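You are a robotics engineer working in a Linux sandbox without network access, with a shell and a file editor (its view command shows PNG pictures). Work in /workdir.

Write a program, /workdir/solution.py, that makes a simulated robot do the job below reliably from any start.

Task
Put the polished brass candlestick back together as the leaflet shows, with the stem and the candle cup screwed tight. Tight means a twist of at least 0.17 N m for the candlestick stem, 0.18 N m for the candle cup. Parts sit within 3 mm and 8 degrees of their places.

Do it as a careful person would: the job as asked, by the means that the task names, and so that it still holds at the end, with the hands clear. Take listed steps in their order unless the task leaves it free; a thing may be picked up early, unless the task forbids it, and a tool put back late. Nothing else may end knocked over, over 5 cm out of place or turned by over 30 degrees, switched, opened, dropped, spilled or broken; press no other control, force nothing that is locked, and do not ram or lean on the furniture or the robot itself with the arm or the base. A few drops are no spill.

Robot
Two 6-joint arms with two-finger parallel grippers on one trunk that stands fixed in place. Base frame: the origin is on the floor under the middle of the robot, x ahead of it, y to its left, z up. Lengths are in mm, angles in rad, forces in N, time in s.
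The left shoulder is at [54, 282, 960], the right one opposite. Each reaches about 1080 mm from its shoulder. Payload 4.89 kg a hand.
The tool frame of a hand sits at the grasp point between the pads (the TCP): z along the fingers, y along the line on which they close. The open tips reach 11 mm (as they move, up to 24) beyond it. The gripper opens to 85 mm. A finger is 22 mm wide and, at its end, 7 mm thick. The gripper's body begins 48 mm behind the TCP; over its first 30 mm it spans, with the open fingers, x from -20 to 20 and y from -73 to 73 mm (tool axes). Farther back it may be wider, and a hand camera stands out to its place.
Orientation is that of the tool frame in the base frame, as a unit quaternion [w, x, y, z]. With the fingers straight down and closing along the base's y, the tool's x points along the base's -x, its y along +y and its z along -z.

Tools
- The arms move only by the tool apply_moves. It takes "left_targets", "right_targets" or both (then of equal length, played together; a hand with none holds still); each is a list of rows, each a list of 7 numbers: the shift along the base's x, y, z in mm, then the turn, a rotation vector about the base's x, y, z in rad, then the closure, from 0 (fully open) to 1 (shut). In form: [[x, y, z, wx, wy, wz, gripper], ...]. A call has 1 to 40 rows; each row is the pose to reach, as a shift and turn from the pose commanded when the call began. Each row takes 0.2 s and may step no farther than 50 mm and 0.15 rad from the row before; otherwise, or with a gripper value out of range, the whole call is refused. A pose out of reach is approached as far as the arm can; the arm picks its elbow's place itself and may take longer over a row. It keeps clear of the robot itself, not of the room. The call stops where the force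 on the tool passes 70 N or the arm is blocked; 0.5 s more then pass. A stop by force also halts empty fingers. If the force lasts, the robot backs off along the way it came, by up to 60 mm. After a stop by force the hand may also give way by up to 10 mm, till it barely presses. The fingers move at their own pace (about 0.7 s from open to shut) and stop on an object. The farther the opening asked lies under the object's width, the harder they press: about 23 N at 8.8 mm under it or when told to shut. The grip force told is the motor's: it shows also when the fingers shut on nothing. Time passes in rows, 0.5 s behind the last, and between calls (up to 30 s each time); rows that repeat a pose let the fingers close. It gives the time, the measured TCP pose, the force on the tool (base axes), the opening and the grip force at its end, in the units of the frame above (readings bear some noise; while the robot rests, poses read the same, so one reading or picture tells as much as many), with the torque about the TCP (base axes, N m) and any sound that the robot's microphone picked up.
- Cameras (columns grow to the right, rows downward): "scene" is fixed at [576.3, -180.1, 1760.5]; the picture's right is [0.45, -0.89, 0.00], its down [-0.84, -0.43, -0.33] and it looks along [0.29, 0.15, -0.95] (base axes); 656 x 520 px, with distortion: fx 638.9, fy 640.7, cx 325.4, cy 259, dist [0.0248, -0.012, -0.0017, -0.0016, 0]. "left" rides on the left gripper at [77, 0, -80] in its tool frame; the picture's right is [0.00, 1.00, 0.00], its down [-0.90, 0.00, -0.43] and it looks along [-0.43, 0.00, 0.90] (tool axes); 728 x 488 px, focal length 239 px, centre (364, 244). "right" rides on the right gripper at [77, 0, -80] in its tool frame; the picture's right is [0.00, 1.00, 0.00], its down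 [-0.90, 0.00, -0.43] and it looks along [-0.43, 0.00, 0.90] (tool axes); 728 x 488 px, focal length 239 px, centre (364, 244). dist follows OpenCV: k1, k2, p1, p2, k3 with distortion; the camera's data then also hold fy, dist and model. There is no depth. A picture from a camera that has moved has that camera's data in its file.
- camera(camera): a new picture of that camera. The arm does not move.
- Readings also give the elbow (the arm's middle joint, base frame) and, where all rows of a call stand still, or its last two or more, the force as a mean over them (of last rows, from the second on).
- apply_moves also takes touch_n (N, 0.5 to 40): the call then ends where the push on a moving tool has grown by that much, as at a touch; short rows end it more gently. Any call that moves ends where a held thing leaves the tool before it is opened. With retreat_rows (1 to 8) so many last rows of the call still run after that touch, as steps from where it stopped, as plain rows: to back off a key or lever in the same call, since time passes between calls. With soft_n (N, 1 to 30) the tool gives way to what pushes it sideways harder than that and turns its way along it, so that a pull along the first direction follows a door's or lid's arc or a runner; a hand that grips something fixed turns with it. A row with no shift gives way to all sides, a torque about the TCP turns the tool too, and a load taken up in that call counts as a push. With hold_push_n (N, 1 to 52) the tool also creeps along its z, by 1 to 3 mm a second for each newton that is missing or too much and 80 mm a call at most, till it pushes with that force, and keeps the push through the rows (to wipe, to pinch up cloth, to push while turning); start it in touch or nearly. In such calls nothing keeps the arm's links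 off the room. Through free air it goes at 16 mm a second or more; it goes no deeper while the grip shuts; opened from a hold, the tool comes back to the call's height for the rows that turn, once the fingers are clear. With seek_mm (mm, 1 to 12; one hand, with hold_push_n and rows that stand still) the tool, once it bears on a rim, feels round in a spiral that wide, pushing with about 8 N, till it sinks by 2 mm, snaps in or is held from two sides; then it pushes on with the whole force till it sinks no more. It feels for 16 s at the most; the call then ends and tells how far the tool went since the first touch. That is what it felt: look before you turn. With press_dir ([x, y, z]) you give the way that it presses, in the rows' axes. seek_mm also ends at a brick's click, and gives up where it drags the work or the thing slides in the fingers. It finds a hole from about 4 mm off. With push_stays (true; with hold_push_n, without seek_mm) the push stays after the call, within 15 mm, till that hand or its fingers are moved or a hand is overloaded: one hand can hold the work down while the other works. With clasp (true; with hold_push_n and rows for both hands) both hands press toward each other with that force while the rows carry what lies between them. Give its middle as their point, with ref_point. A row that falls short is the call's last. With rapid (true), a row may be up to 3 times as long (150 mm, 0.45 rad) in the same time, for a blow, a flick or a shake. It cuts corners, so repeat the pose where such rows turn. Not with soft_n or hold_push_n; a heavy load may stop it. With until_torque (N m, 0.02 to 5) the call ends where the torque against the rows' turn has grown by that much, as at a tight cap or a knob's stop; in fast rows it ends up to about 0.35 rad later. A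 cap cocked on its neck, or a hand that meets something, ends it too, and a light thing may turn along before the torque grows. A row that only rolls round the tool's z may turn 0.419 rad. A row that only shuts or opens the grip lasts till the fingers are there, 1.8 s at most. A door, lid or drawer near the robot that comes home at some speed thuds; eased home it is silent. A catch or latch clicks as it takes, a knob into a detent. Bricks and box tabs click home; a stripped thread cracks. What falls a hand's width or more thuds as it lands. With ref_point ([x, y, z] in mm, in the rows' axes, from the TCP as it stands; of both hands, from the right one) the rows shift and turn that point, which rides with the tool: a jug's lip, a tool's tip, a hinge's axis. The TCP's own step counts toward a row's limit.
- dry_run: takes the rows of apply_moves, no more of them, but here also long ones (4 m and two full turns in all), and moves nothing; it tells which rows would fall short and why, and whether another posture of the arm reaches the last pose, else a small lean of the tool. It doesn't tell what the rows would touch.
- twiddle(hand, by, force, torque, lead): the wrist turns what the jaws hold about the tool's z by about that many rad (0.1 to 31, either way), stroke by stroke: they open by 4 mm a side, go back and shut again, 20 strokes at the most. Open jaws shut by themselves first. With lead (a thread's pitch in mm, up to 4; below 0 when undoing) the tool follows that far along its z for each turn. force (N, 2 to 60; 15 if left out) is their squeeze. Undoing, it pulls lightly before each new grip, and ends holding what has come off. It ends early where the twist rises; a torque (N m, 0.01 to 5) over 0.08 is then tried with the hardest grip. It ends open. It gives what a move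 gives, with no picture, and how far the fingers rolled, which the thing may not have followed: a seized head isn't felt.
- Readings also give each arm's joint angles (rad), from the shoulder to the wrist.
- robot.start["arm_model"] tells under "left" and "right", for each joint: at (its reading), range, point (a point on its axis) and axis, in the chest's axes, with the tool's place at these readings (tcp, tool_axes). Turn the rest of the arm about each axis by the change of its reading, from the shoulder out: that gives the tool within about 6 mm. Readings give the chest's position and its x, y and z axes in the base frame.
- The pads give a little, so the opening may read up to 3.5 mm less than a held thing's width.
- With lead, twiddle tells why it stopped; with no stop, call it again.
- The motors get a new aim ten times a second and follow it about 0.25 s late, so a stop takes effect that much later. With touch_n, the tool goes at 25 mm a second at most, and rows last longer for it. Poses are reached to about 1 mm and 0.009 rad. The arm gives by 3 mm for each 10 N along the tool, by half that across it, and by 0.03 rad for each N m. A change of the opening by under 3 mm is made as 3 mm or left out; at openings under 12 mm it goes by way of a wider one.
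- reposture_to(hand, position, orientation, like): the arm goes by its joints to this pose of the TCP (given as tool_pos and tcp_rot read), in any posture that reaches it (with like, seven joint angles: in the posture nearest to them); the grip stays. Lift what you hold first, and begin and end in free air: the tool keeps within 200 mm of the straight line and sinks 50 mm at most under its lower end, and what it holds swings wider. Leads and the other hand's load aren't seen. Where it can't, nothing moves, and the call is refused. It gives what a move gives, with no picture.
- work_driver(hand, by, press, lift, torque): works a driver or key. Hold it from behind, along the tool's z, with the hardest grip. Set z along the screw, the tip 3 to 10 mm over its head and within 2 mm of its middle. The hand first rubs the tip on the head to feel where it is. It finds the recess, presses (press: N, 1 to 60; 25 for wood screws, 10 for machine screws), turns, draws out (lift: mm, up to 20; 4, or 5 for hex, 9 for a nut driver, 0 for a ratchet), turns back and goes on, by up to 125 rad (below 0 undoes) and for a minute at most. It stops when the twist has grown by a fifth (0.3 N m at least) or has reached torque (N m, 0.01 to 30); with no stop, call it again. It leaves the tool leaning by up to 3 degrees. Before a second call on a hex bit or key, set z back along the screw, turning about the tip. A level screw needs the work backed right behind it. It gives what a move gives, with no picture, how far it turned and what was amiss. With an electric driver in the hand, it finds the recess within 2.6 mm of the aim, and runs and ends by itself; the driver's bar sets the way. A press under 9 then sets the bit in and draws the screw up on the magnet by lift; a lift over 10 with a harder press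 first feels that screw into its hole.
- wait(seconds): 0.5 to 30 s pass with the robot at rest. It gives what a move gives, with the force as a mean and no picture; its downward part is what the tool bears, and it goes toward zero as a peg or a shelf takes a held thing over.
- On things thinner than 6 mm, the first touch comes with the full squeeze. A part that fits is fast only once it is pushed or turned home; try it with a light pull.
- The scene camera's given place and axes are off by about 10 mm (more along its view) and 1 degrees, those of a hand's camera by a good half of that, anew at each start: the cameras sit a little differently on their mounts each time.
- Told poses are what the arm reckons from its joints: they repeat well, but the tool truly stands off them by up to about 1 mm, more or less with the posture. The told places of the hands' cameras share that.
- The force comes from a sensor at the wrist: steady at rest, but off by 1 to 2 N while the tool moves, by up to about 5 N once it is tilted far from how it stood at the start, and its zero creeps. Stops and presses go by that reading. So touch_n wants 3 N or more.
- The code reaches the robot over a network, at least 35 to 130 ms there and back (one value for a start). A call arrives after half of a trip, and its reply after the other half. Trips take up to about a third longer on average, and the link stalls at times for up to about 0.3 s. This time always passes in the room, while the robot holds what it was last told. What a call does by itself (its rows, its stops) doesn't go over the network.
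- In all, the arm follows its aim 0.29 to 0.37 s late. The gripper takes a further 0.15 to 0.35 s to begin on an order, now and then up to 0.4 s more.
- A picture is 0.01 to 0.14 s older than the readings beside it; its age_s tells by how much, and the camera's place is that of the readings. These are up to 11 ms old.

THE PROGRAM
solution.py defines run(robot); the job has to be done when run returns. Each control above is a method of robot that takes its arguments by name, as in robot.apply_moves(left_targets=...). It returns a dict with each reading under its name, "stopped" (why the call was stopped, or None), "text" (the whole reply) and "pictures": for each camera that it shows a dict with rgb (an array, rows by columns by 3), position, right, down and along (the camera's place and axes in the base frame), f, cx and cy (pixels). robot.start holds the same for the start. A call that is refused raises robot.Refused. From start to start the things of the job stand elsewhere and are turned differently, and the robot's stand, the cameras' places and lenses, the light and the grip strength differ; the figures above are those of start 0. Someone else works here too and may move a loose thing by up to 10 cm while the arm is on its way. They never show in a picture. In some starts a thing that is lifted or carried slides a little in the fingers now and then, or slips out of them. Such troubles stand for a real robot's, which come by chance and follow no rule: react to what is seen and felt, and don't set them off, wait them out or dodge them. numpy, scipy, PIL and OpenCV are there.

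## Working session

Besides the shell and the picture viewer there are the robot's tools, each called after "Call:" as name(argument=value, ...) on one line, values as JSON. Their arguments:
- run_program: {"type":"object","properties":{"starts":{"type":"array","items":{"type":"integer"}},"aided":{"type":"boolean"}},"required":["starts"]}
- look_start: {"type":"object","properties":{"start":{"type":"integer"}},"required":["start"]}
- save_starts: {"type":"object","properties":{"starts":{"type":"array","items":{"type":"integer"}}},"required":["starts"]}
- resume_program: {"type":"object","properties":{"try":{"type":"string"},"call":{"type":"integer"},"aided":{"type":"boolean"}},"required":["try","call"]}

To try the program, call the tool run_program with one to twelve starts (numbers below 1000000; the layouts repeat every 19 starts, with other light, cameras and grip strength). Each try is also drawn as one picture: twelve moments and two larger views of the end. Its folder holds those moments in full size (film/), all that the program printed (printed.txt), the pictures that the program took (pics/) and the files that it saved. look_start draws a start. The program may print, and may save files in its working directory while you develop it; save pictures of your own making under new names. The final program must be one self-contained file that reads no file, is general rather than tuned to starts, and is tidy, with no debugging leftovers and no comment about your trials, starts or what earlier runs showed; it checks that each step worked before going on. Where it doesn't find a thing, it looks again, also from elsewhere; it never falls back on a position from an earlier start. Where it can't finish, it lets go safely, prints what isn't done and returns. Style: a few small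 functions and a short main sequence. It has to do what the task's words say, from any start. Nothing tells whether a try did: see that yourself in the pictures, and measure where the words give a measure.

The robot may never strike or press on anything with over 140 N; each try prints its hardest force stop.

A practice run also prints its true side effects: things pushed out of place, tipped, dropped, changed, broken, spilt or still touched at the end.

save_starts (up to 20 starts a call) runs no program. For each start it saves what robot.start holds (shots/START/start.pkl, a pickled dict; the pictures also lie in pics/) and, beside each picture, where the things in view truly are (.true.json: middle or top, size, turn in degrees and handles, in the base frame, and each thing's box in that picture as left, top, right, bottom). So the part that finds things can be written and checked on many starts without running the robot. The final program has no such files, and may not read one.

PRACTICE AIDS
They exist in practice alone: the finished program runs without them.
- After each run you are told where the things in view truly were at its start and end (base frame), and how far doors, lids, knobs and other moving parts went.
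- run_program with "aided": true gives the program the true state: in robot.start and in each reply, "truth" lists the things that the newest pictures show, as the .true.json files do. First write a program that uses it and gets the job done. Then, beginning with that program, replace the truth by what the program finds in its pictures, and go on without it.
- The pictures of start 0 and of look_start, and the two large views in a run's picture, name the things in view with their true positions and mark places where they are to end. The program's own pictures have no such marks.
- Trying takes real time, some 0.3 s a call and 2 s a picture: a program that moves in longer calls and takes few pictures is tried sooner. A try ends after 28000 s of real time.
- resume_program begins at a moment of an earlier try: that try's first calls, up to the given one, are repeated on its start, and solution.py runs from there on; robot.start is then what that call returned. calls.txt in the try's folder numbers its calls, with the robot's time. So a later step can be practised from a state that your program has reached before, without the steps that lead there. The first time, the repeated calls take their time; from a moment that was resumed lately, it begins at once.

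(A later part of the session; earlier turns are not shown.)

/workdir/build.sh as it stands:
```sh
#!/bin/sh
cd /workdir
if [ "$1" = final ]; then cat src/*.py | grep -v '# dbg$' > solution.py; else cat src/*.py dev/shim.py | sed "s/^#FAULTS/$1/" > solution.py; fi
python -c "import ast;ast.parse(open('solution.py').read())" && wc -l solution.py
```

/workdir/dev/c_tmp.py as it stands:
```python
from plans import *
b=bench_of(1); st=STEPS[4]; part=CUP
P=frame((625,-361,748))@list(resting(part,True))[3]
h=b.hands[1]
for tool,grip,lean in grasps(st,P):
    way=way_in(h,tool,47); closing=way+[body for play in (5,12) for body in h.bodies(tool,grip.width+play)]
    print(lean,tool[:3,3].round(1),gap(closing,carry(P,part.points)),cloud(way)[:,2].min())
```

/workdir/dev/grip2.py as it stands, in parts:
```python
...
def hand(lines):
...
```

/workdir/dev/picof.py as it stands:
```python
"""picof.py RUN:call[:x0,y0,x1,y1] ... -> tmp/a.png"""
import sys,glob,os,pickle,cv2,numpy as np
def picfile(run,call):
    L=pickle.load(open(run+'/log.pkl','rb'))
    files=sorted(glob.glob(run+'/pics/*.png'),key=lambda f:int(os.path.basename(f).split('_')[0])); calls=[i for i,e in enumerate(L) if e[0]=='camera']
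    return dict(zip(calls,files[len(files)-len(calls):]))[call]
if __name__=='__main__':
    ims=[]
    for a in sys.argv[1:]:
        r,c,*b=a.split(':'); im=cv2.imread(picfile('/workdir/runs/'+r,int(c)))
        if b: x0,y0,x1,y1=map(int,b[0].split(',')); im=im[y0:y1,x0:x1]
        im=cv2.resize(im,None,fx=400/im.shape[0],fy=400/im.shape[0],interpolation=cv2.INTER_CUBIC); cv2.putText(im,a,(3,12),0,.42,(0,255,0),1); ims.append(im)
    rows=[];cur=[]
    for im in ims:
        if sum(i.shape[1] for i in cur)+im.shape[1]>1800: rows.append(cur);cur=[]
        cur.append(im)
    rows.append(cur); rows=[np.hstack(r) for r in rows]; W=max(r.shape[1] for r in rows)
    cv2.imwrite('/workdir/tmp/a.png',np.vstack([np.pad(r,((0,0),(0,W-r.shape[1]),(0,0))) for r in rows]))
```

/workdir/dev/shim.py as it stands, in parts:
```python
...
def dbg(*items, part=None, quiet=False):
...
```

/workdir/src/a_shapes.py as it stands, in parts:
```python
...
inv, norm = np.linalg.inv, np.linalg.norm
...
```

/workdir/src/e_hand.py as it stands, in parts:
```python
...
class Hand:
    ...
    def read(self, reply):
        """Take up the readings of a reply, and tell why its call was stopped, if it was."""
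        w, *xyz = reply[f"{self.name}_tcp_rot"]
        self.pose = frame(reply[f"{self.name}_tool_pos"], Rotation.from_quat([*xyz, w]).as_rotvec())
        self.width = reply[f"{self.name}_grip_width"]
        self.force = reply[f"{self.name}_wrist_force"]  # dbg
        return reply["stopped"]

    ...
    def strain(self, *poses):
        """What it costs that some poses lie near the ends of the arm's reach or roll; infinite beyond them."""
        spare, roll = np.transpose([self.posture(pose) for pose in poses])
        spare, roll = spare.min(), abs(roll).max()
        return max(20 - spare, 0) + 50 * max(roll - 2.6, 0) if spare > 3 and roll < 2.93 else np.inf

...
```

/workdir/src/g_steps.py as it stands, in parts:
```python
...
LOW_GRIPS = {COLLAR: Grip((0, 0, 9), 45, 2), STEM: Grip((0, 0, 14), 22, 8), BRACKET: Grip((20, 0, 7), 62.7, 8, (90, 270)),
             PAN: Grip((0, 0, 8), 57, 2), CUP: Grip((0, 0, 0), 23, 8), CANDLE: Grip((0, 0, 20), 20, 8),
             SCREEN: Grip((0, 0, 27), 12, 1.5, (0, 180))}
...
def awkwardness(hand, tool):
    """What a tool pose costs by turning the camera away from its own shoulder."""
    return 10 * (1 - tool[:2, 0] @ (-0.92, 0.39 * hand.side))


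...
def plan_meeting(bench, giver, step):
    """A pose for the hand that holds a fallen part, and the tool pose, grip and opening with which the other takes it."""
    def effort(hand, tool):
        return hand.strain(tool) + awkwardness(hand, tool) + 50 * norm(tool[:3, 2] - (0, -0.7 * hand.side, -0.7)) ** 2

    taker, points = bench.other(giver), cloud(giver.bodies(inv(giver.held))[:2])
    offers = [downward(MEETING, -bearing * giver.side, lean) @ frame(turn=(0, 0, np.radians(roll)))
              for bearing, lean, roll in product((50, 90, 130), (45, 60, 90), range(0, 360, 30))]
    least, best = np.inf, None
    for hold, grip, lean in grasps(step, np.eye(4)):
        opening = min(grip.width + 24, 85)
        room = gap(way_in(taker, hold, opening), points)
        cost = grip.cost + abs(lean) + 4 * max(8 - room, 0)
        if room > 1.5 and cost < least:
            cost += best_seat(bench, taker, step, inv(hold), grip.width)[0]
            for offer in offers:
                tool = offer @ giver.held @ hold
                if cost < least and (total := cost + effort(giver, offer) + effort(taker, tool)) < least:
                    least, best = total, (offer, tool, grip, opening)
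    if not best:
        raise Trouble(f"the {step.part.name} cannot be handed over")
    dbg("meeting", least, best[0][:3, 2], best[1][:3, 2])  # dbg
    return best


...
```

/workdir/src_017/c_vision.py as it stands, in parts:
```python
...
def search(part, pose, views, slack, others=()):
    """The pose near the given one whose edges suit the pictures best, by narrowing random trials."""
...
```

```bash
cd /workdir; rm dev/c_tmp.py; sed -i 's/CUP: Grip((0, 0, 0), 23, 8)/CUP: Grip((0, 0, -2), 23, 9)/' src/g_steps.py; cd dev; python fallen.py screen,cup,pan,bracket 1 | cut -c1-170
```

```text
8 bracket [ 706. -356.] z [-0. -1.  0.] right cost 9 15 1 offer [ 0.   0.7 -0.7] take [ 0.  -0.7 -0.7] 7.4 roll -1.9 0.2 sing 0.69 0.70 2 2 1s
15 bracket [ 730. -425.] z [-0. -0. -1.] right cost 1 97 4 offer [ 0.   0.9 -0.5] take [-0.  -0.9  0.5] 7.4 roll 0.3 -2.3 sing 0.86 0.86 2 2 1s
12 bracket [ 685. -390.] z [ 0.6 -0.8  0. ] right cost 9 10 2 offer [ 0.   0.7 -0.7] take [-0.  -0.7 -0.7] 7.4 roll 1.3 0.2 sing 0.69 0.70 2 2 0s
8 bracket [ 644. -375.] [ 0.  0. -1.] the left hand has no free way
18 bracket [ 736. -312.] z [0.6 0.8 0. ] right cost 4 31 23 offer [ 0.   0.7 -0.7] take [-0.  -0.7 -0.7] 7.4 roll 1.3 0.2 sing 0.69 0.70 2 2 0s
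9 bracket [ 719. -164.] [-1.  -0.2  0. ] no grip fits the bracket where it is
9 bracket [ 657. -178.] z [-0.3 -0.9  0. ] right cost 8 15 1 offer [ 0.   0.7 -0.7] take [ 0.  -0.7 -0.7] 7.4 roll -1.9 0.2 sing 0.69 0.70 2 2 0s
17 bracket [ 766. -218.] z [-0. -0. -1.] right cost 22 86 1 offer [0.6 0.8 0. ] take [-0.6 -0.7 -0.3] 7.4 roll -0.0 -1.2 sing 0.59 0.81 2 2 1s
5 pan [802. 224.] z [ 0. -0. -1.] left cost 8 92 0 offer [ 0.  -0.9 -0.5] take [-0.   0.9  0.5] 57 roll -0.3 2.5 sing 0.86 0.86 2 2 3s
8 pan [667. 221.] z [ 0. -0. -1.] left cost 4 92 0 offer [ 0.  -0.9 -0.5] take [-0.   0.9  0.5] 57 roll -0.3 2.5 sing 0.86 0.86 2 2 3s
14 pan [719. 240.] z [ 0. -0. -1.] left cost 4 92 0 offer [ 0.  -0.9 -0.5] take [-0.   0.9  0.5] 57 roll -0.3 2.5 sing 0.86 0.86 2 2 3s
16 pan [769. 107.] z [ 0. -0. -1.] left cost 6 92 0 offer [ 0.  -0.9 -0.5] take [-0.   0.9  0.5] 57 roll -0.3 2.5 sing 0.86 0.86 2 2 3s
8 pan [536. 168.] z [ 0. -0. -1.] left cost 5 92 0 offer [ 0.  -0.9 -0.5] take [-0.   0.9  0.5] 57 roll -0.3 2.5 sing 0.86 0.86 2 2 3s
15 pan [675. 296.] z [ 0. -0. -1.] left cost 3 92 0 offer [ 0.  -0.9 -0.5] take [-0.   0.9  0.5] 57 roll -0.3 2.5 sing 0.86 0.86 2 2 3s
4 pan [727. 148.] z [ 0. -0. -1.] left cost 6 92 0 offer [ 0.  -0.9 -0.5] take [-0.   0.9  0.5] 57 roll -0.3 2.5 sing 0.86 0.86 2 2 3s
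1 pan [621. 418.] z [ 0. -0. -1.] left cost 0 92 0 offer [ 0.  -0.9 -0.5] take [-0.   0.9  0.5] 57 roll -0.3 2.5 sing 0.86 0.86 2 2 3s
2 cup [ 734. -247.] z [ 0.2 -1.   0. ] right cost 11 18 0 offer [ 0.   0.7 -0.7] take [ 0.  -0.7 -0.7] 30 roll -1.9 -1.1 sing 0.69 0.70 3 2 1s
14 cup [ 770. -523.] z [-0.5  0.9  0. ] right cost 11 18 0 offer [ 0.   0.7 -0.7] take [ 0.  -0.7 -0.7] 30 roll -1.9 -1.1 sing 0.69 0.70 2 2 1s
3 cup [ 739. -409.] z [-0.5 -0.9  0. ] right cost 2 18 0 offer [ 0.   0.7 -0.7] take [ 0.  -0.7 -0.7] 30 roll -1.9 -1.1 sing 0.69 0.70 2 2 1s
16 cup [ 743. -533.] z [-0.8 -0.6  0. ] right cost 13 28 0 offer [ 0.   0.7 -0.7] take [ 0.  -0.6 -0.8] 30 roll -1.9 -1.3 sing 0.69 0.56 2 2 1s
5 cup [ 661. -553.] z [0.2 1.  0. ] right cost 7 12 0 offer [ 0.   0.7 -0.7] take [-0.  -0.7 -0.7] 30 roll 1.3 -1.1 sing 0.69 0.70 2 2 1s
13 cup [ 736. -363.] [ 0.9 -0.3  0. ] no grip fits the cup where it is
2 cup [ 702. -283.] z [ 0.5 -0.9  0. ] right cost 12 12 0 offer [ 0.   0.7 -0.7] take [-0.  -0.7 -0.7] 30 roll 1.3 -1.1 sing 0.69 0.70 2 2 1s
8 cup [ 683. -240.] z [ 0. -0. -1.] right cost 4 92 0 offer [ 0.   0.9 -0.5] take [-0.  -0.9  0.5] 30 roll -0.3 -2.5 sing 0.86 0.86 2 2 3s
12 screen [ 752. -350.] z [-0.2 -1.   0. ] right cost 5 44 11 offer [ 0.   0.7 -0.7] take [ 0.3 -0.7 -0.7] 3 roll -1.9 0.4 sing 0.69 0.65 2 2 0s
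5 screen [ 698. -391.] z [0.9 0.3 0. ] right cost 1 31 6 offer [ 0.   0.7 -0.7] take [-0.2 -0.7 -0.7] 3 roll 0.8 -0.1 sing 0.69 0.71 2 2 0s
10 screen [ 832. -470.] z [-0.8  0.6  0. ] right cost 6 33 8 offer [ 0.   0.7 -0.7] take [ 0.2 -0.7 -0.7] 3 roll -1.9 0.3 sing 0.69 0.68 2 2 0s
6 screen [ 756. -436.] z [-0.8 -0.6  0. ] right cost 1 35 9 offer [ 0.   0.7 -0.7] take [ 0.2 -0.7 -0.7] 3 roll -1.9 0.3 sing 0.69 0.68 2 2 0s
9 screen [ 869. -269.] z [-0.8 -0.6  0. ] right cost 3 20 6 offer [ 0.   0.7 -0.7] take [ 0.  -0.7 -0.7] 3 roll -1.9 0.1 sing 0.69 0.70 2 2 0s
1 screen [ 779. -285.] z [0.2 1.  0. ] right cost 8 21 7 offer [ 0.   0.7 -0.7] take [ 0.1 -0.7 -0.7] 3 roll 1.3 0.2 sing 0.69 0.69 2 2 0s
13 screen [ 666. -255.] z [-0.2 -1.   0. ] right cost 7 35 9 offer [ 0.   0.7 -0.7] take [ 0.2 -0.7 -0.7] 3 roll -1.9 0.3 sing 0.69 0.68 2 2 0s
10 screen [ 654. -374.] z [ 0.9 -0.3  0. ] right cost 3 27 8 offer [ 0.   0.7 -0.7] take [-0.3 -0.7 -0.7] 3 roll 0.8 -0.2 sing 0.69 0.69 2 2 0s
```

```bash
cd /workdir; python - <<'EOF'
def sub(path, old, new):
    s=open(path).read(); assert s.count(old)==1,(path,old,s.count(old)); open(path,'w').write(s.replace(old,new))
G='src/g_steps.py'
sub(G,'''        return hand.strain(tool) + awkwardness(hand, tool) + 50 * norm(tool[:3, 2] - (0, -0.7 * hand.side, -0.7)) ** 2
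''','''        slant = norm(tool[:3, 2] - (0, -0.7 * hand.side, -0.7))
        return hand.strain(tool) + awkwardness(hand, tool) + 50 * slant ** 2 if tool[2, 2] < 0.1 else np.inf
''')
sub(G,"product((50, 90, 130), (45, 60, 90)","product((45, 90, 135), (45, 60, 90)")
EOF
cd dev; python fallen.py pan,bracket 1 | cut -c1-170 | head -11; cd ..; ./build.sh "_DROP = {'stem': (50, 30, 30), 'cup': (60, 0, 40), 'candle': (50, 30, -30), 'screen': (50, 15, 0)}"
```

```text
8 bracket [ 706. -356.] z [-0. -1.  0.] right cost 9 15 1 offer [ 0.   0.7 -0.7] take [ 0.  -0.7 -0.7] 7.4 roll -1.9 0.2 sing 0.69 0.70 2 2 1s
15 bracket [ 730. -425.] z [-0. -0. -1.] right cost 1 107 1 offer [0.7 0.7 0. ] take [-0.6 -0.8 -0.2] 7.4 roll -1.0 -0.2 sing 0.48 0.83 2 2 1s
12 bracket [ 685. -390.] z [ 0.6 -0.8  0. ] right cost 9 10 2 offer [ 0.   0.7 -0.7] take [-0.  -0.7 -0.7] 7.4 roll 1.3 0.2 sing 0.69 0.70 2 2 0s
8 bracket [ 644. -375.] z [ 0.  0. -1.] right cost 34 110 1 offer [-0.7  0.7  0. ] take [ 0.7 -0.7 -0. ] 7.4 roll 1.0 0.5 sing 0.81 0.51 2 2 1s
18 bracket [ 736. -312.] z [0.6 0.8 0. ] right cost 4 31 23 offer [ 0.   0.7 -0.7] take [-0.  -0.7 -0.7] 7.4 roll 1.3 0.2 sing 0.69 0.70 2 2 0s
9 bracket [ 719. -164.] [-1.  -0.2  0. ] no grip fits the bracket where it is
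9 bracket [ 657. -178.] z [-0.3 -0.9  0. ] right cost 8 15 1 offer [ 0.   0.7 -0.7] take [ 0.  -0.7 -0.7] 7.4 roll -1.9 0.2 sing 0.69 0.70 2 2 0s
17 bracket [ 766. -218.] z [-0. -0. -1.] right cost 22 92 1 offer [-0.7  0.7  0. ] take [ 0.5 -0.8 -0.1] 7.4 roll 2.1 2.5 sing 0.81 0.76 2 2 1s
5 pan [802. 224.] z [ 0. -0. -1.] left cost 8 100 0 offer [-0.7 -0.7  0. ] take [ 0.6  0.8 -0.2] 57 roll -1.6 -0.6 sing 0.81 0.71 2 2 2s
8 pan [667. 221.] z [ 0. -0. -1.] left cost 4 101 1 offer [-0.7 -0.7  0. ] take [ 0.6  0.8 -0.2] 57 roll -1.6 -0.6 sing 0.81 0.71 2 2 2s
14 pan [719. 240.] z [ 0. -0. -1.] left cost 4 100 0 offer [-0.7 -0.7  0. ] take [ 0.6  0.8 -0.2] 57 roll -1.6 -0.6 sing 0.81 0.71 2 2 2s
1181 solution.py
```

Call:
run_program(starts=[2,3], aided=true)

```text
start 2: the program ran to its end; ended at 1001 s after 391 calls; force stops 0; side effects: none; picture: runs/020_start2/film.png
truly, at the start (base frame, mm): candlestick foot middle [857.0, 38.0, 771.0], turned 124.0 degrees; lotus collar middle [775.0, 309.0, 754.0], turned -21.0 degrees; screen bracket middle [777.0, -364.0, 760.0], turned -58.0 degrees; drip pan middle [762.0, 412.0, 753.0], turned 56.0 degrees; altar candle middle [876.0, 280.0, 790.0], turned -81.0 degrees; butterfly screen middle [826.0, -295.0, 804.0], turned -87.0 degrees; candlestick stem middle [859.0, 389.0, 799.0], turned -81.0 degrees; candle cup middle [770.0, -293.0, 765.0], turned 125.0 degrees; first candlestick board middle [806.0, 340.0, 750.0], turned -81.0 degrees; second candlestick board middle [769.0, -298.0, 753.0], turned -87.0 degrees
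truly, at the end (base frame, mm): candlestick foot middle [771.0, -16.0, 771.0], turned 120.0 degrees; lotus collar middle [770.0, -16.0, 786.0], turned -31.0 degrees; screen bracket middle [790.0, -16.0, 879.0], turned -87.0 degrees; drip pan middle [771.0, -17.0, 886.0], turned 52.0 degrees; altar candle middle [852.0, 344.0, 758.0], turned 59.0 degrees; butterfly screen middle [826.0, -295.0, 804.0], turned -87.0 degrees; candlestick stem middle [771.0, -16.0, 843.0], turned -97.0 degrees; candle cup middle [771.0, -16.0, 902.0], turned -176.0 degrees; second candlestick board middle [769.0, -298.0, 753.0], turned -87.0 degrees; first candlestick board middle [806.0, 340.0, 750.0], turned -81.0 degrees
stem: let fall for practice
cup: let fall for practice
candle: let fall for practice
candle: the candle is no longer where it was
candle: the candle is no longer where it was
candle: the candle is no longer where it was
candle: the candle is no longer where it was
candle: the candle is no longer where it was
candle: the candle is no longer where it was
Stopped: the candle could not be put in its place. Not done: candle, screen

start 3: the program ran to its end; ended at 1167 s after 484 calls; force stops 0; side effects: none; picture: runs/020_start3/film.png
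truly, at the start (base frame, mm): candlestick foot middle [839.0, 88.0, 771.0], turned 141.0 degrees; lotus collar middle [784.0, 504.0, 754.0], turned -140.0 degrees; screen bracket middle [820.0, -341.0, 760.0], turned 110.0 degrees; drip pan middle [655.0, 262.0, 751.0], turned -30.0 degrees; altar candle middle [874.0, 298.0, 790.0], turned -98.0 degrees; butterfly screen middle [850.0, -249.0, 804.0], turned -79.0 degrees; candlestick stem middle [890.0, 406.0, 799.0], turned -98.0 degrees; candle cup middle [731.0, -374.0, 765.0], turned 166.0 degrees; first candlestick board middle [825.0, 376.0, 750.0], turned -98.0 degrees; second candlestick board middle [795.0, -260.0, 753.0], turned -79.0 degrees
truly, at the end (base frame, mm): candlestick foot middle [743.0, 26.0, 771.0], turned 114.0 degrees; lotus collar middle [743.0, 26.0, 786.0], turned -161.0 degrees; screen bracket middle [762.0, 24.0, 879.0], turned -95.0 degrees; drip pan middle [743.0, 26.0, 886.0], turned -37.0 degrees; altar candle middle [744.0, 26.0, 942.0], turned 152.0 degrees; butterfly screen middle [788.0, 22.0, 927.0], turned 84.0 degrees; candlestick stem middle [743.0, 26.0, 843.0], turned -162.0 degrees; candle cup middle [743.0, 26.0, 902.0], turned -5.0 degrees; second candlestick board middle [794.0, -260.0, 753.0], turned -79.0 degrees; first candlestick board middle [825.0, 376.0, 750.0], turned -98.0 degrees
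stem: let fall for practice
cup: let fall for practice
cup: the cup is no longer where it was
candle: let fall for practice
screen: let fall for practice
```

```bash
cd /workdir; cat > dev/story.sh <<'EOF'
#!/bin/sh
# story.sh RUN part : the part's lines from its drop on
awk -v p="$2" '$0 ~ "DROP "p {on=1} on && /plan / && $3!=p {on=0} on' /workdir/runs/$1/dbg.txt | grep -v -E "stack|socket|at entry|   stop" | awk -v p="$2" '!($2=="find" && $3!=p)' | cut -c1-165
EOF
chmod +x dev/story.sh; for p in stem cup candle screen; do dev/story.sh 020_start3 $p; done; echo; echo == 2; for p in stem cup; do dev/story.sh 020_start2 $p; done; dev/story.sh 020_start2 candle | head -20
```

```text
 74 DROP stem
 74 TROUBLE let fall for practice
 85   seen stem <743.5 25.7 790.0 y0 t0.1> 0.25 [-0.16 -0.02 -1.48 -0.09 -0.08 0] ERR[-130.6 -407.2 42.0] t0 y-34
107  find stem [0.71 0.37 0.28 0.22 0.31] <873.9 433.6 748.2 y0 t0.0> 0.71 ERR[-0.1 0.6 0.2] t0 y-34
107 plan stem left 0.44 23 47 <873.9 433.6 813.0 y-30 t0.0>
109  look stem <873.7 433.7 748.4 y-0 t0.2> 0.65 0.65 ERR[-0.2 0.6 0.4] t0 y-34
111  look stem <873.7 434.0 748.5 y-0 t0.1> 0.66 0.65 ERR[-0.2 0.9 0.5] t0 y-34
114  width 23.20 [0.1, 0.0, 0.7]
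121   load stem <744.1 25.9 846.7 y2 t0.1> 0.61 [0.32 -0.37 -0.63 -0.15 0.05 1.79] ERR[0.0 -0.2 -0.3] t0 y-34
124   load stem <743.6 26.4 817.2 y-0 t0.4> 0.59 [-0.05 -0.03 0.36 -0.09 -0.2 -0.45] ERR[0.3 0.3 0.2] t0 y-36
126   rest [-0.37 -0.34 0.21 -0.33 -0.01 0.04] [-0.5, 0.3, 1.3]
133   seen stem <743.4 26.5 797.1 y-0 t0.2> 0.65 [-0.03 0.42 5.68 -0.13 0.13 -0] ERR[0.5 0.6 0.1] t0 y-35
137   twiddle  <743.2 25.8 857.7 y-154 t0.3> [-0.3, 0.3, 0.5] 34.80
138   twiddle the twist at the wrist rose to the torque asked for <743.3 26.0 856.5 y-49 t0.7> [0.1, -0.1, 0.5] 34.80
144   seen stem <743.5 26.4 791.8 y0 t0.2> 0.64 [0.02 0.33 0.25 0.2 0.1 -0] ERR[0.6 0.2 -0.2] t0 y-64
209 DROP cup
209 TROUBLE let fall for practice
220   seen cup <743.4 26.0 889.9 y0 t4.5> 0.27 [-0.3 0.02 5.23 -0.72 -4.46 0] ERR[23.1 407.2 46.8] t40 y248
242  find cup [0.54 0.44 0.23 0.19 0.19] <635.6 -384.1 737.3 y-0 t9.0> 0.48 ERR[-82.2 -5.5 -105.9] t40 y248
242  find cup [0.49 0.23 0.42 0.22 0.19] <1011.4 -108.9 768.4 y81 t80.7> 0.48 ERR[298.7 287.7 -94.4] t40 y248
242 plan cup right 3.25 30 54 <638.2 -389.5 775.1 y-19 t9.0>
244  look cup <633.7 -384.5 737.2 y-0 t8.5> 0.49 0.49 ERR[-84.1 -5.7 -106.0] t40 y248
246  look cup <634.3 -385.0 737.1 y-0 t7.9> 0.42 0.35 ERR[-83.5 -6.0 -106.1] t40 y248
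246 TROUBLE the cup is no longer where it was
268  find cup [0.55 0.44 0.19 0.21 0.2] <636.0 -384.0 737.0 y-0 t9.3> 0.48 ERR[-82.1 -5.6 -106.2] t40 y248
268  find cup [0.65 0.49 0.23 0.2 0.25] <638.0 -387.4 774.1 y-180 t0.0> 0.65 ERR[-81.1 -6.4 -102.9] t40 y248
268 plan cup right 1.32 23 47 <638.0 -387.4 791.9 y30 t0.0>
270  look cup <637.8 -388.5 774.4 y-180 t0.3> 0.55 0.55 ERR[-81.3 -7.4 -102.6] t40 y248
272  look cup <637.7 -388.9 774.7 y-180 t0.7> 0.53 0.48 ERR[-81.3 -7.7 -102.3] t40 y248
275  width 24.00 [0.5, -0.5, 0.9]
276 meeting 100.10 [-0.71 0.71 0] [0.56 -0.81 -0.18]
280  look cup <588.4 14.6 1059.2 y-133 t89.6> 0.66 0.66 ERR[-0.2 0.1 0.1] t90 y136
282  look cup <588.5 14.0 1059.1 y-134 t89.7> 0.67 0.64 ERR[0.2 -0.3 0.1] t90 y136
285  width 30.40 [-0.1, -1.6, 3.4]
292   load cup <742.7 25.8 939.9 y59 t1.3> 0.62 [-0.35 -0.43 1.28 -1 0.76 -0.58] ERR[-0.1 0.2 0.9] t0 y112
295   load cup <742.9 25.5 909.5 y59 t0.9> 0.61 [-0.07 0.18 -0.05 0.45 0.26 -0.48] ERR[0.1 0.3 0.5] t1 y112
297   rest [0.03 0.23 0.74 -0.35 -0.1 0.07] [0.5, 1.8, 0.2]
303   seen cup <743.6 25.7 889.4 y0 t0.5> 0.67 [0.05 -0.26 4.96 -0.44 -0.21 0] ERR[0.5 -0.2 -0.6] t0 y113
307   twiddle  <744.0 26.1 925.6 y-154 t0.9> [0.1, -0.2, 0.1] 44.40
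308   twiddle the twist at the wrist rose to the torque asked for <743.8 26.6 923.7 y11 t1.1> [0.6, 0.0, 0.0] 44.40
313   seen cup <743.1 26.2 884.1 y0 t0.5> 0.68 [-0.09 -0.04 -0.23 -0.52 0.03 0] ERR[0.1 0.3 -0.9] t0 y85
326 DROP candle
326 TROUBLE let fall for practice
337   seen candle <742.6 26.3 918.6 y-0 t2.6> 0.28 [-0.58 -0.1 19.2 1.73 -1.89 -0] ERR[-174.8 -355.0 203.0] t90 y160
359  find candle [0.2 0.36 0.4 0.26 0.35] <886.2 392.4 752.1 y-0 t5.1> 0.37 ERR[-33.3 11.0 36.4] t90 y160
359  find candle [0.87 0.4 0.66 0.31 0.42] <953.9 365.4 759.0 y159 t90.0> 0.86 ERR[-1.8 0.7 1.0] t90 y160
359 plan candle left 0.96 20 44 <935.3 372.6 776.0 y-21 t0.0>
361  look candle <955.0 367.1 759.5 y165 t89.7> 0.97 0.97 ERR[-0.9 1.8 1.3] t90 y160
363  look candle <954.8 366.7 759.3 y171 t88.8> 1.10 1.10 ERR[-1.1 1.3 2.2] t90 y160
366  width 20.00 [0.5, 0.2, 0.3]
367 meeting 15.96 [0 -0.71 -0.71] [-0 0.71 -0.7]
371  look candle <599.5 1.9 1034.5 y-90 t47.6> 0.51 0.51 ERR[-0.6 -1.5 1.2] t48 y244
373  look candle <598.7 1.2 1034.9 y-90 t47.7> 0.52 0.48 ERR[-1.3 -2.2 1.5] t48 y244
376  width 20.00 [1.8, -1.1, 1.6]
383   load candle <742.3 27.1 962.4 y-89 t1.5> 0.71 [0.12 0.57 -2.62 0.02 1.2 0.71] ERR[-0.6 -1.0 -0.2] t0 y242
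386   load candle <742.0 25.7 933.9 y-90 t0.1> 0.64 [-0.03 -0.05 -0.35 0.02 0.1 -0.76] ERR[0.1 -0.3 -0.6] t1 y241
388   rest [0.25 -0.13 -0.08 -0.26 -0.33 -0.03] [-0.6, 0.1, 5.4]
394   seen candle <743.4 26.1 899.5 y0 t0.7> 0.52 [0.11 -0.07 0.19 0.6 0.37 0] ERR[-0.4 -0.4 0.0] t0 y242
407 DROP screen
407 TROUBLE let fall for practice
417   seen screen <788.8 21.7 870.5 y-16 t8.2> 0.17 [0.83 0.61 -0.13 -2.76 7.68 -9.44] ERR[26.5 297.8 173.1] t88 y8
439  find screen [0.17 0.24 0.14 0.13 0.13] <1022.0 -152.6 740.1 y129 t0.0> 0.26 ERR[252.0 121.4 43.3] t88 y8
439  find screen [0.69 0.3 0.3 0.21 0.55] <826.2 -266.3 749.9 y-112 t87.9> 0.68 ERR[0.7 -0.0 -1.0] t88 y8
439 plan screen right 3.39 12 36 <800.2 -268.3 775.1 y8 t4.3>
441  look screen <826.7 -266.2 749.9 y-112 t87.8> 0.69 0.69 ERR[1.1 0.1 -1.0] t88 y8
443  look screen <827.0 -266.7 749.7 y-112 t87.6> 0.68 0.68 ERR[1.4 -0.2 -1.0] t88 y8
447  at grip [-0.3 0.11 2.07 0.28 -0.02 -0.08] [0.1, 0.8, 1.2]
448  width 12.00 [0.2, 0.3, 2.9]
449 meeting 20.72 [0 0.71 -0.71] [-0 -0.71 -0.71]
453  look screen <598.3 -2.5 1024.1 y90 t44.5> 0.71 0.71 ERR[-0.6 -0.2 -0.8] t45 y-90
455  look screen <598.3 0.2 1021.2 y90 t42.3> 0.70 0.65 ERR[-0.6 0.9 -2.3] t45 y-90
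458  width 3.20 [-1.1, -2.0, 3.5]
466   load screen <784.7 20.0 937.1 y-7 t0.8> 0.67 [-2.17 -1.41 1.11 -0.76 0.59 -0.66] ERR[-0.6 0.5 0.2] t1 y173
469   load screen <788.6 21.4 905.9 y-6 t0.3> 0.65 [-0.37 -0.06 -0.16 0 0.2 0.03] ERR[-0.3 -0.4 0.0] t0 y174
471   rest [0.09 0 0.38 0.13 -0.01 -0.12] [0.1, 0.4, 1.2]
478   seen screen <788.3 21.7 870.5 y-6 t0.6> 0.66 [0.13 0.76 -0.1 -0.13 0.57 0.47] ERR[0.8 -0.2 -0.3] t0 y174

== 2
 74 DROP stem
 74 TROUBLE let fall for practice
 85   seen stem <771.8 -17.2 792.1 y0 t2.0> 0.20 [-0.19 0.2 0.3 -1.35 -1.48 -0] ERR[-121.5 -402.0 83.1] t88 y-36
107  find stem [0.35 0.25 0.32 0.29 0.26] <771.0 -295.0 740.1 y0 t0.0> 0.34 ERR[-121.0 -681.0 31.1] t88 y-36
107  find stem [0.63 0.55 0.49 0.31 0.33] <853.6 418.3 759.7 y-39 t90.0> 0.64 ERR[1.1 0.0 -0.3] t88 y-36
107 plan stem left 0.55 22 46 <867.2 412.8 776.0 y-39 t15.0>
109  look stem <854.4 418.7 760.3 y-6 t89.5> 0.68 0.68 ERR[1.0 -0.7 -0.2] t88 y-36
111  look stem <854.3 418.9 759.5 y-84 t89.6> 0.68 0.67 ERR[1.0 -0.3 -0.1] t88 y-36
114  width 21.20 [0.0, -0.4, -0.6]
115 meeting 7.73 [0 -0.71 -0.71] [-0 0.71 -0.71]
119  look stem <599.6 -2.4 1037.9 y-69 t54.3> 0.63 0.63 ERR[-0.9 -0.8 0.6] t54 y-14
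121  look stem <600.5 -1.8 1036.9 y-69 t54.2> 0.62 0.60 ERR[-0.2 -0.1 -0.2] t54 y-14
124  width 22.80 [1.3, -0.4, -2.2]
132   load stem <772.4 -17.8 845.8 y-60 t0.6> 0.59 [-0.01 -0.56 -0.96 -0.08 0.59 -0.26] ERR[1.0 0.3 -1.2] t0 y9
135   load stem <770.7 -17.4 817.4 y-60 t0.1> 0.60 [-0.45 -0.33 0.56 -0.06 -0.09 0.23] ERR[0.7 -0.5 -0.6] t0 y9
137   rest [0.18 0.51 -0.67 0.11 -0.01 -0.06] [0.2, -0.2, 2.5]
144   seen stem <772.1 -17.1 796.9 y-0 t0.1> 0.61 [0.24 0.04 4.97 0.04 0.04 -0] ERR[0.1 -1.1 -0.1] t0 y9
148   twiddle  <771.3 -16.9 859.0 y-108 t1.3> [0.3, -0.3, -0.4] 34.80
149   twiddle the twist at the wrist rose to the torque asked for <771.4 -16.1 857.3 y12 t1.4> [0.8, -0.6, -0.1] 34.80
155   seen stem <771.2 -16.8 792.3 y-0 t0.5> 0.62 [0.27 0.01 0.3 0.44 -0.2 -0] ERR[0.0 -1.2 0.3] t0 y-3
220 DROP cup
220 TROUBLE let fall for practice
232   seen cup <769.7 -16.7 895.3 y-0 t5.8> 0.29 [-1.15 0.01 10.3 -0.07 -5.81 -0.02] ERR[-17.1 245.3 149.2] t79 y222
254  find cup [0.49 0.43 0.21 0.18 0.17] <782.8 -262.5 741.4 y-0 t12.7> 0.46 ERR[0.9 1.6 -5.0] t79 y222
254  find cup [0.65 0.36 0.24 0.24 0.21] <773.4 -275.4 759.4 y-10 t82.4> 0.64 ERR[-0.4 -0.8 -1.3] t79 y222
254 plan cup right 4.51 23 47 <766.8 -275.4 777.3 y48 t16.8>
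256  look cup <772.9 -274.8 759.1 y-9 t81.6> 0.61 0.61 ERR[-0.6 -0.6 -1.5] t79 y222
258  look cup <773.5 -274.5 759.0 y-8 t81.3> 0.64 0.62 ERR[-0.0 -0.2 -1.4] t79 y222
261  width 22.00 [1.7, 0.3, 0.8]
262 meeting 11.92 [0 0.71 -0.71] [0 -0.71 -0.7]
266  look cup <600.8 16.0 1049.4 y93 t45.0> 0.68 0.68 ERR[0.7 1.0 0.4] t44 y253
268  look cup <600.5 17.0 1049.8 y92 t45.0> 0.69 0.67 ERR[0.4 2.1 0.8] t44 y253
271  width 30.00 [-0.4, 0.2, -1.3]
278   load cup <771.8 -16.9 936.2 y135 t1.7> 0.63 [0.02 -0.06 -1.98 0.86 1.51 -0.01] ERR[0.2 -0.3 0.2] t1 y-69
281   load cup <770.5 -16.5 908.5 y135 t0.5> 0.65 [0.53 -0.04 -0.71 0.38 -0.17 -0.13] ERR[0.5 -0.7 -0.5] t1 y-69
283   rest [0.17 -0.01 -0.58 0.1 0.15 0.29] [-0.6, 0.9, 3.6]
289   seen cup <771.0 -16.7 889.5 y0 t0.4> 0.65 [0.03 0.07 4.66 0.06 -0.44 0] ERR[-0.2 -0.7 -0.5] t0 y-69
293   twiddle  <770.8 -16.2 924.8 y-108 t0.6> [0.3, -0.1, -0.3] 45.60
294   twiddle the twist at the wrist rose to the torque asked for <770.4 -16.5 923.9 y-11 t0.7> [1.0, 0.1, -0.1] 45.60
299   seen cup <771.0 -16.7 884.6 y-0 t0.4> 0.64 [-0 0.16 -0.31 0.28 -0.28 -0] ERR[-0.1 -0.8 -0.4] t0 y-86
312 DROP candle
312 TROUBLE let fall for practice
323   seen candle <770.4 -17.4 919.4 y-0 t3.4> 0.35 [-0.55 -0.42 19.3 3.31 -0.88 -0.01] ERR[-82.3 -363.9 203.9] t90 y149
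323 plan candle right 8.15 20 44 <769.4 -21.2 984.2 y30 t3.4>
326  look candle <759.4 -22.4 919.5 y-0 t4.4> 0.30 0.30 ERR[-93.3 -369.5 203.9] t90 y149
326 TROUBLE the candle is no longer where it was
335   seen candle <770.7 -17.5 919.3 y-0 t4.6> 0.34 [-0.12 -0.69 18.9 4.47 -1.04 -0.02] ERR[-82.1 -364.9 203.6] t90 y149
335 plan candle right 8.08 20 44 <769.5 -22.6 984.0 y17 t4.6>
338  look candle <761.0 -24.3 919.3 y-0 t5.2> 0.31 0.31 ERR[-92.2 -372.0 203.7] t90 y149
338 TROUBLE the candle is no longer where it was
347   seen candle <770.9 -17.3 919.8 y-0 t2.3> 0.36 [-0.21 -0.29 19.2 2.03 -0.95 -0.01] ERR[-81.8 -362.9 204.2] t90 y149
347 plan candle right 8.06 20 44 <769.8 -19.7 984.6 y20 t2.3>
350  look candle <761.5 -24.1 919.9 y-0 t2.8> 0.32 0.32 ERR[-91.0 -370.2 204.3] t90 y149
350 TROUBLE the candle is no longer where it was
359   seen candle <770.3 -17.3 919.7 y-0 t2.9> 0.36 [-0.59 -0.35 19.3 2.68 -1.1 -0.01] ERR[-82.5 -363.3 204.1] t90 y149
359 plan candle right 8.02 20 44 <769.1 -20.3 984.5 y23 t2.9>
362  look candle <759.0 -20.8 919.5 y-0 t1.9> 0.29 0.29 ERR[-93.9 -365.9 203.9] t90 y149
362 TROUBLE the candle is no longer where it was
371   seen candle <770.7 -17.7 919.6 y-0 t4.0> 0.33 [-0.08 -0.69 19.1 3.87 -0.93 -0.01] ERR[-82.0 -364.6 204.0] t90 y149
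371 plan candle right 8.11 20 44 <769.6 -22.1 984.3 y16 t4.0>
```

```bash
cd /workdir/dev; python picof.py 020_start3:477:230,60,500,330 020_start3:478:230,60,500,330 018_start16:250:230,60,500,330 018_start16:251:230,60,500,330 2>&1 | tail -1; grep -h " seen " ../runs/01[4-9]*/dbg.txt ../runs/02*/dbg.txt | python -c "
import sys,re,collections
R=collections.defaultdict(list)
for l in sys.stdin:
    w=l.split(); m=re.search(r'> ([\d.]+) .*ERR\[([^\]]*)\]',l)
    if not m: continue
    e=max(abs(float(x)) for x in m[2].split()); R[w[2],e<8].append(float(m[1]))
for k in sorted(R): v=sorted(R[k]); print(k,len(v),v[:5] if k[1] else v[-6:])
"; grep -h " load " ../runs/01[4-9]*/dbg.txt ../runs/02*/dbg.txt | python -c "
import sys,re,collections
R=collections.defaultdict(list)
for l in sys.stdin:
    w=l.split(); m=re.search(r'> ([\d.]+) .*ERR\[([^\]]*)\]',l)
    if not m: continue
    e=max(abs(float(x)) for x in m[2].split()); R[w[2],e<5].append(float(m[1]))
for k in sorted(R): v=sorted(R[k]); print('load',k,len(v),v[:5] if k[1] else v[-6:])
"; tail -4 ../runs/018_start16/dbg.txt | cut -c1-60
```

```text
('bracket', False) 3 [0.18, 0.21, 0.26]
('bracket', True) 26 [0.62, 0.63, 0.63, 0.64, 0.64]
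('candle', False) 8 [0.33, 0.34, 0.34, 0.35, 0.36, 0.36]
('candle', True) 25 [0.5, 0.51, 0.51, 0.52, 0.52]
('collar', True) 26 [0.56, 0.57, 0.57, 0.57, 0.57]
('cup', False) 4 [0.21, 0.27, 0.29, 0.29]
('cup', True) 50 [0.62, 0.64, 0.64, 0.64, 0.64]
('pan', False) 3 [0.24, 0.24, 0.26]
('pan', True) 26 [0.65, 0.65, 0.65, 0.66, 0.67]
('screen', False) 15 [0.16, 0.16, 0.17, 0.17, 0.17, 0.19]
('screen', True) 20 [0.6, 0.6, 0.61, 0.61, 0.64]
('stem', False) 5 [0.19, 0.2, 0.2, 0.25, 0.25]
('stem', True) 52 [0.61, 0.61, 0.61, 0.62, 0.62]
load ('bracket', False) 8 [0.57, 0.57, 0.57, 0.59, 0.6, 0.6]
load ('bracket', True) 56 [0.56, 0.59, 0.6, 0.6, 0.6]
load ('candle', False) 1 [0.56]
load ('candle', True) 53 [0.58, 0.58, 0.58, 0.59, 0.59]
load ('collar', True) 72 [0.58, 0.58, 0.58, 0.58, 0.58]
load ('cup', True) 50 [0.55, 0.56, 0.56, 0.56, 0.57]
load ('pan', True) 60 [0.5, 0.53, 0.57, 0.57, 0.59]
load ('screen', True) 124 [0.58, 0.59, 0.59, 0.59, 0.6]
load ('stem', True) 52 [0.56, 0.56, 0.56, 0.57, 0.58]
244   sought [-1.53 0.79 -0.63 0.6 0.49 0.26] [-0.2, 0.8, 0.
251   stack <635.6 -215.4 739.9 y0 t0.0> 0.66 ERR[0.5 -0.4 -
251   socket 0 <634.8 -215.5 867.1 y-5 t0.1> [45 -3.82 151] 
251   seen screen <681.0 -217.3 871.0 y-2 t0.2> 0.64 [0.36 1
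```

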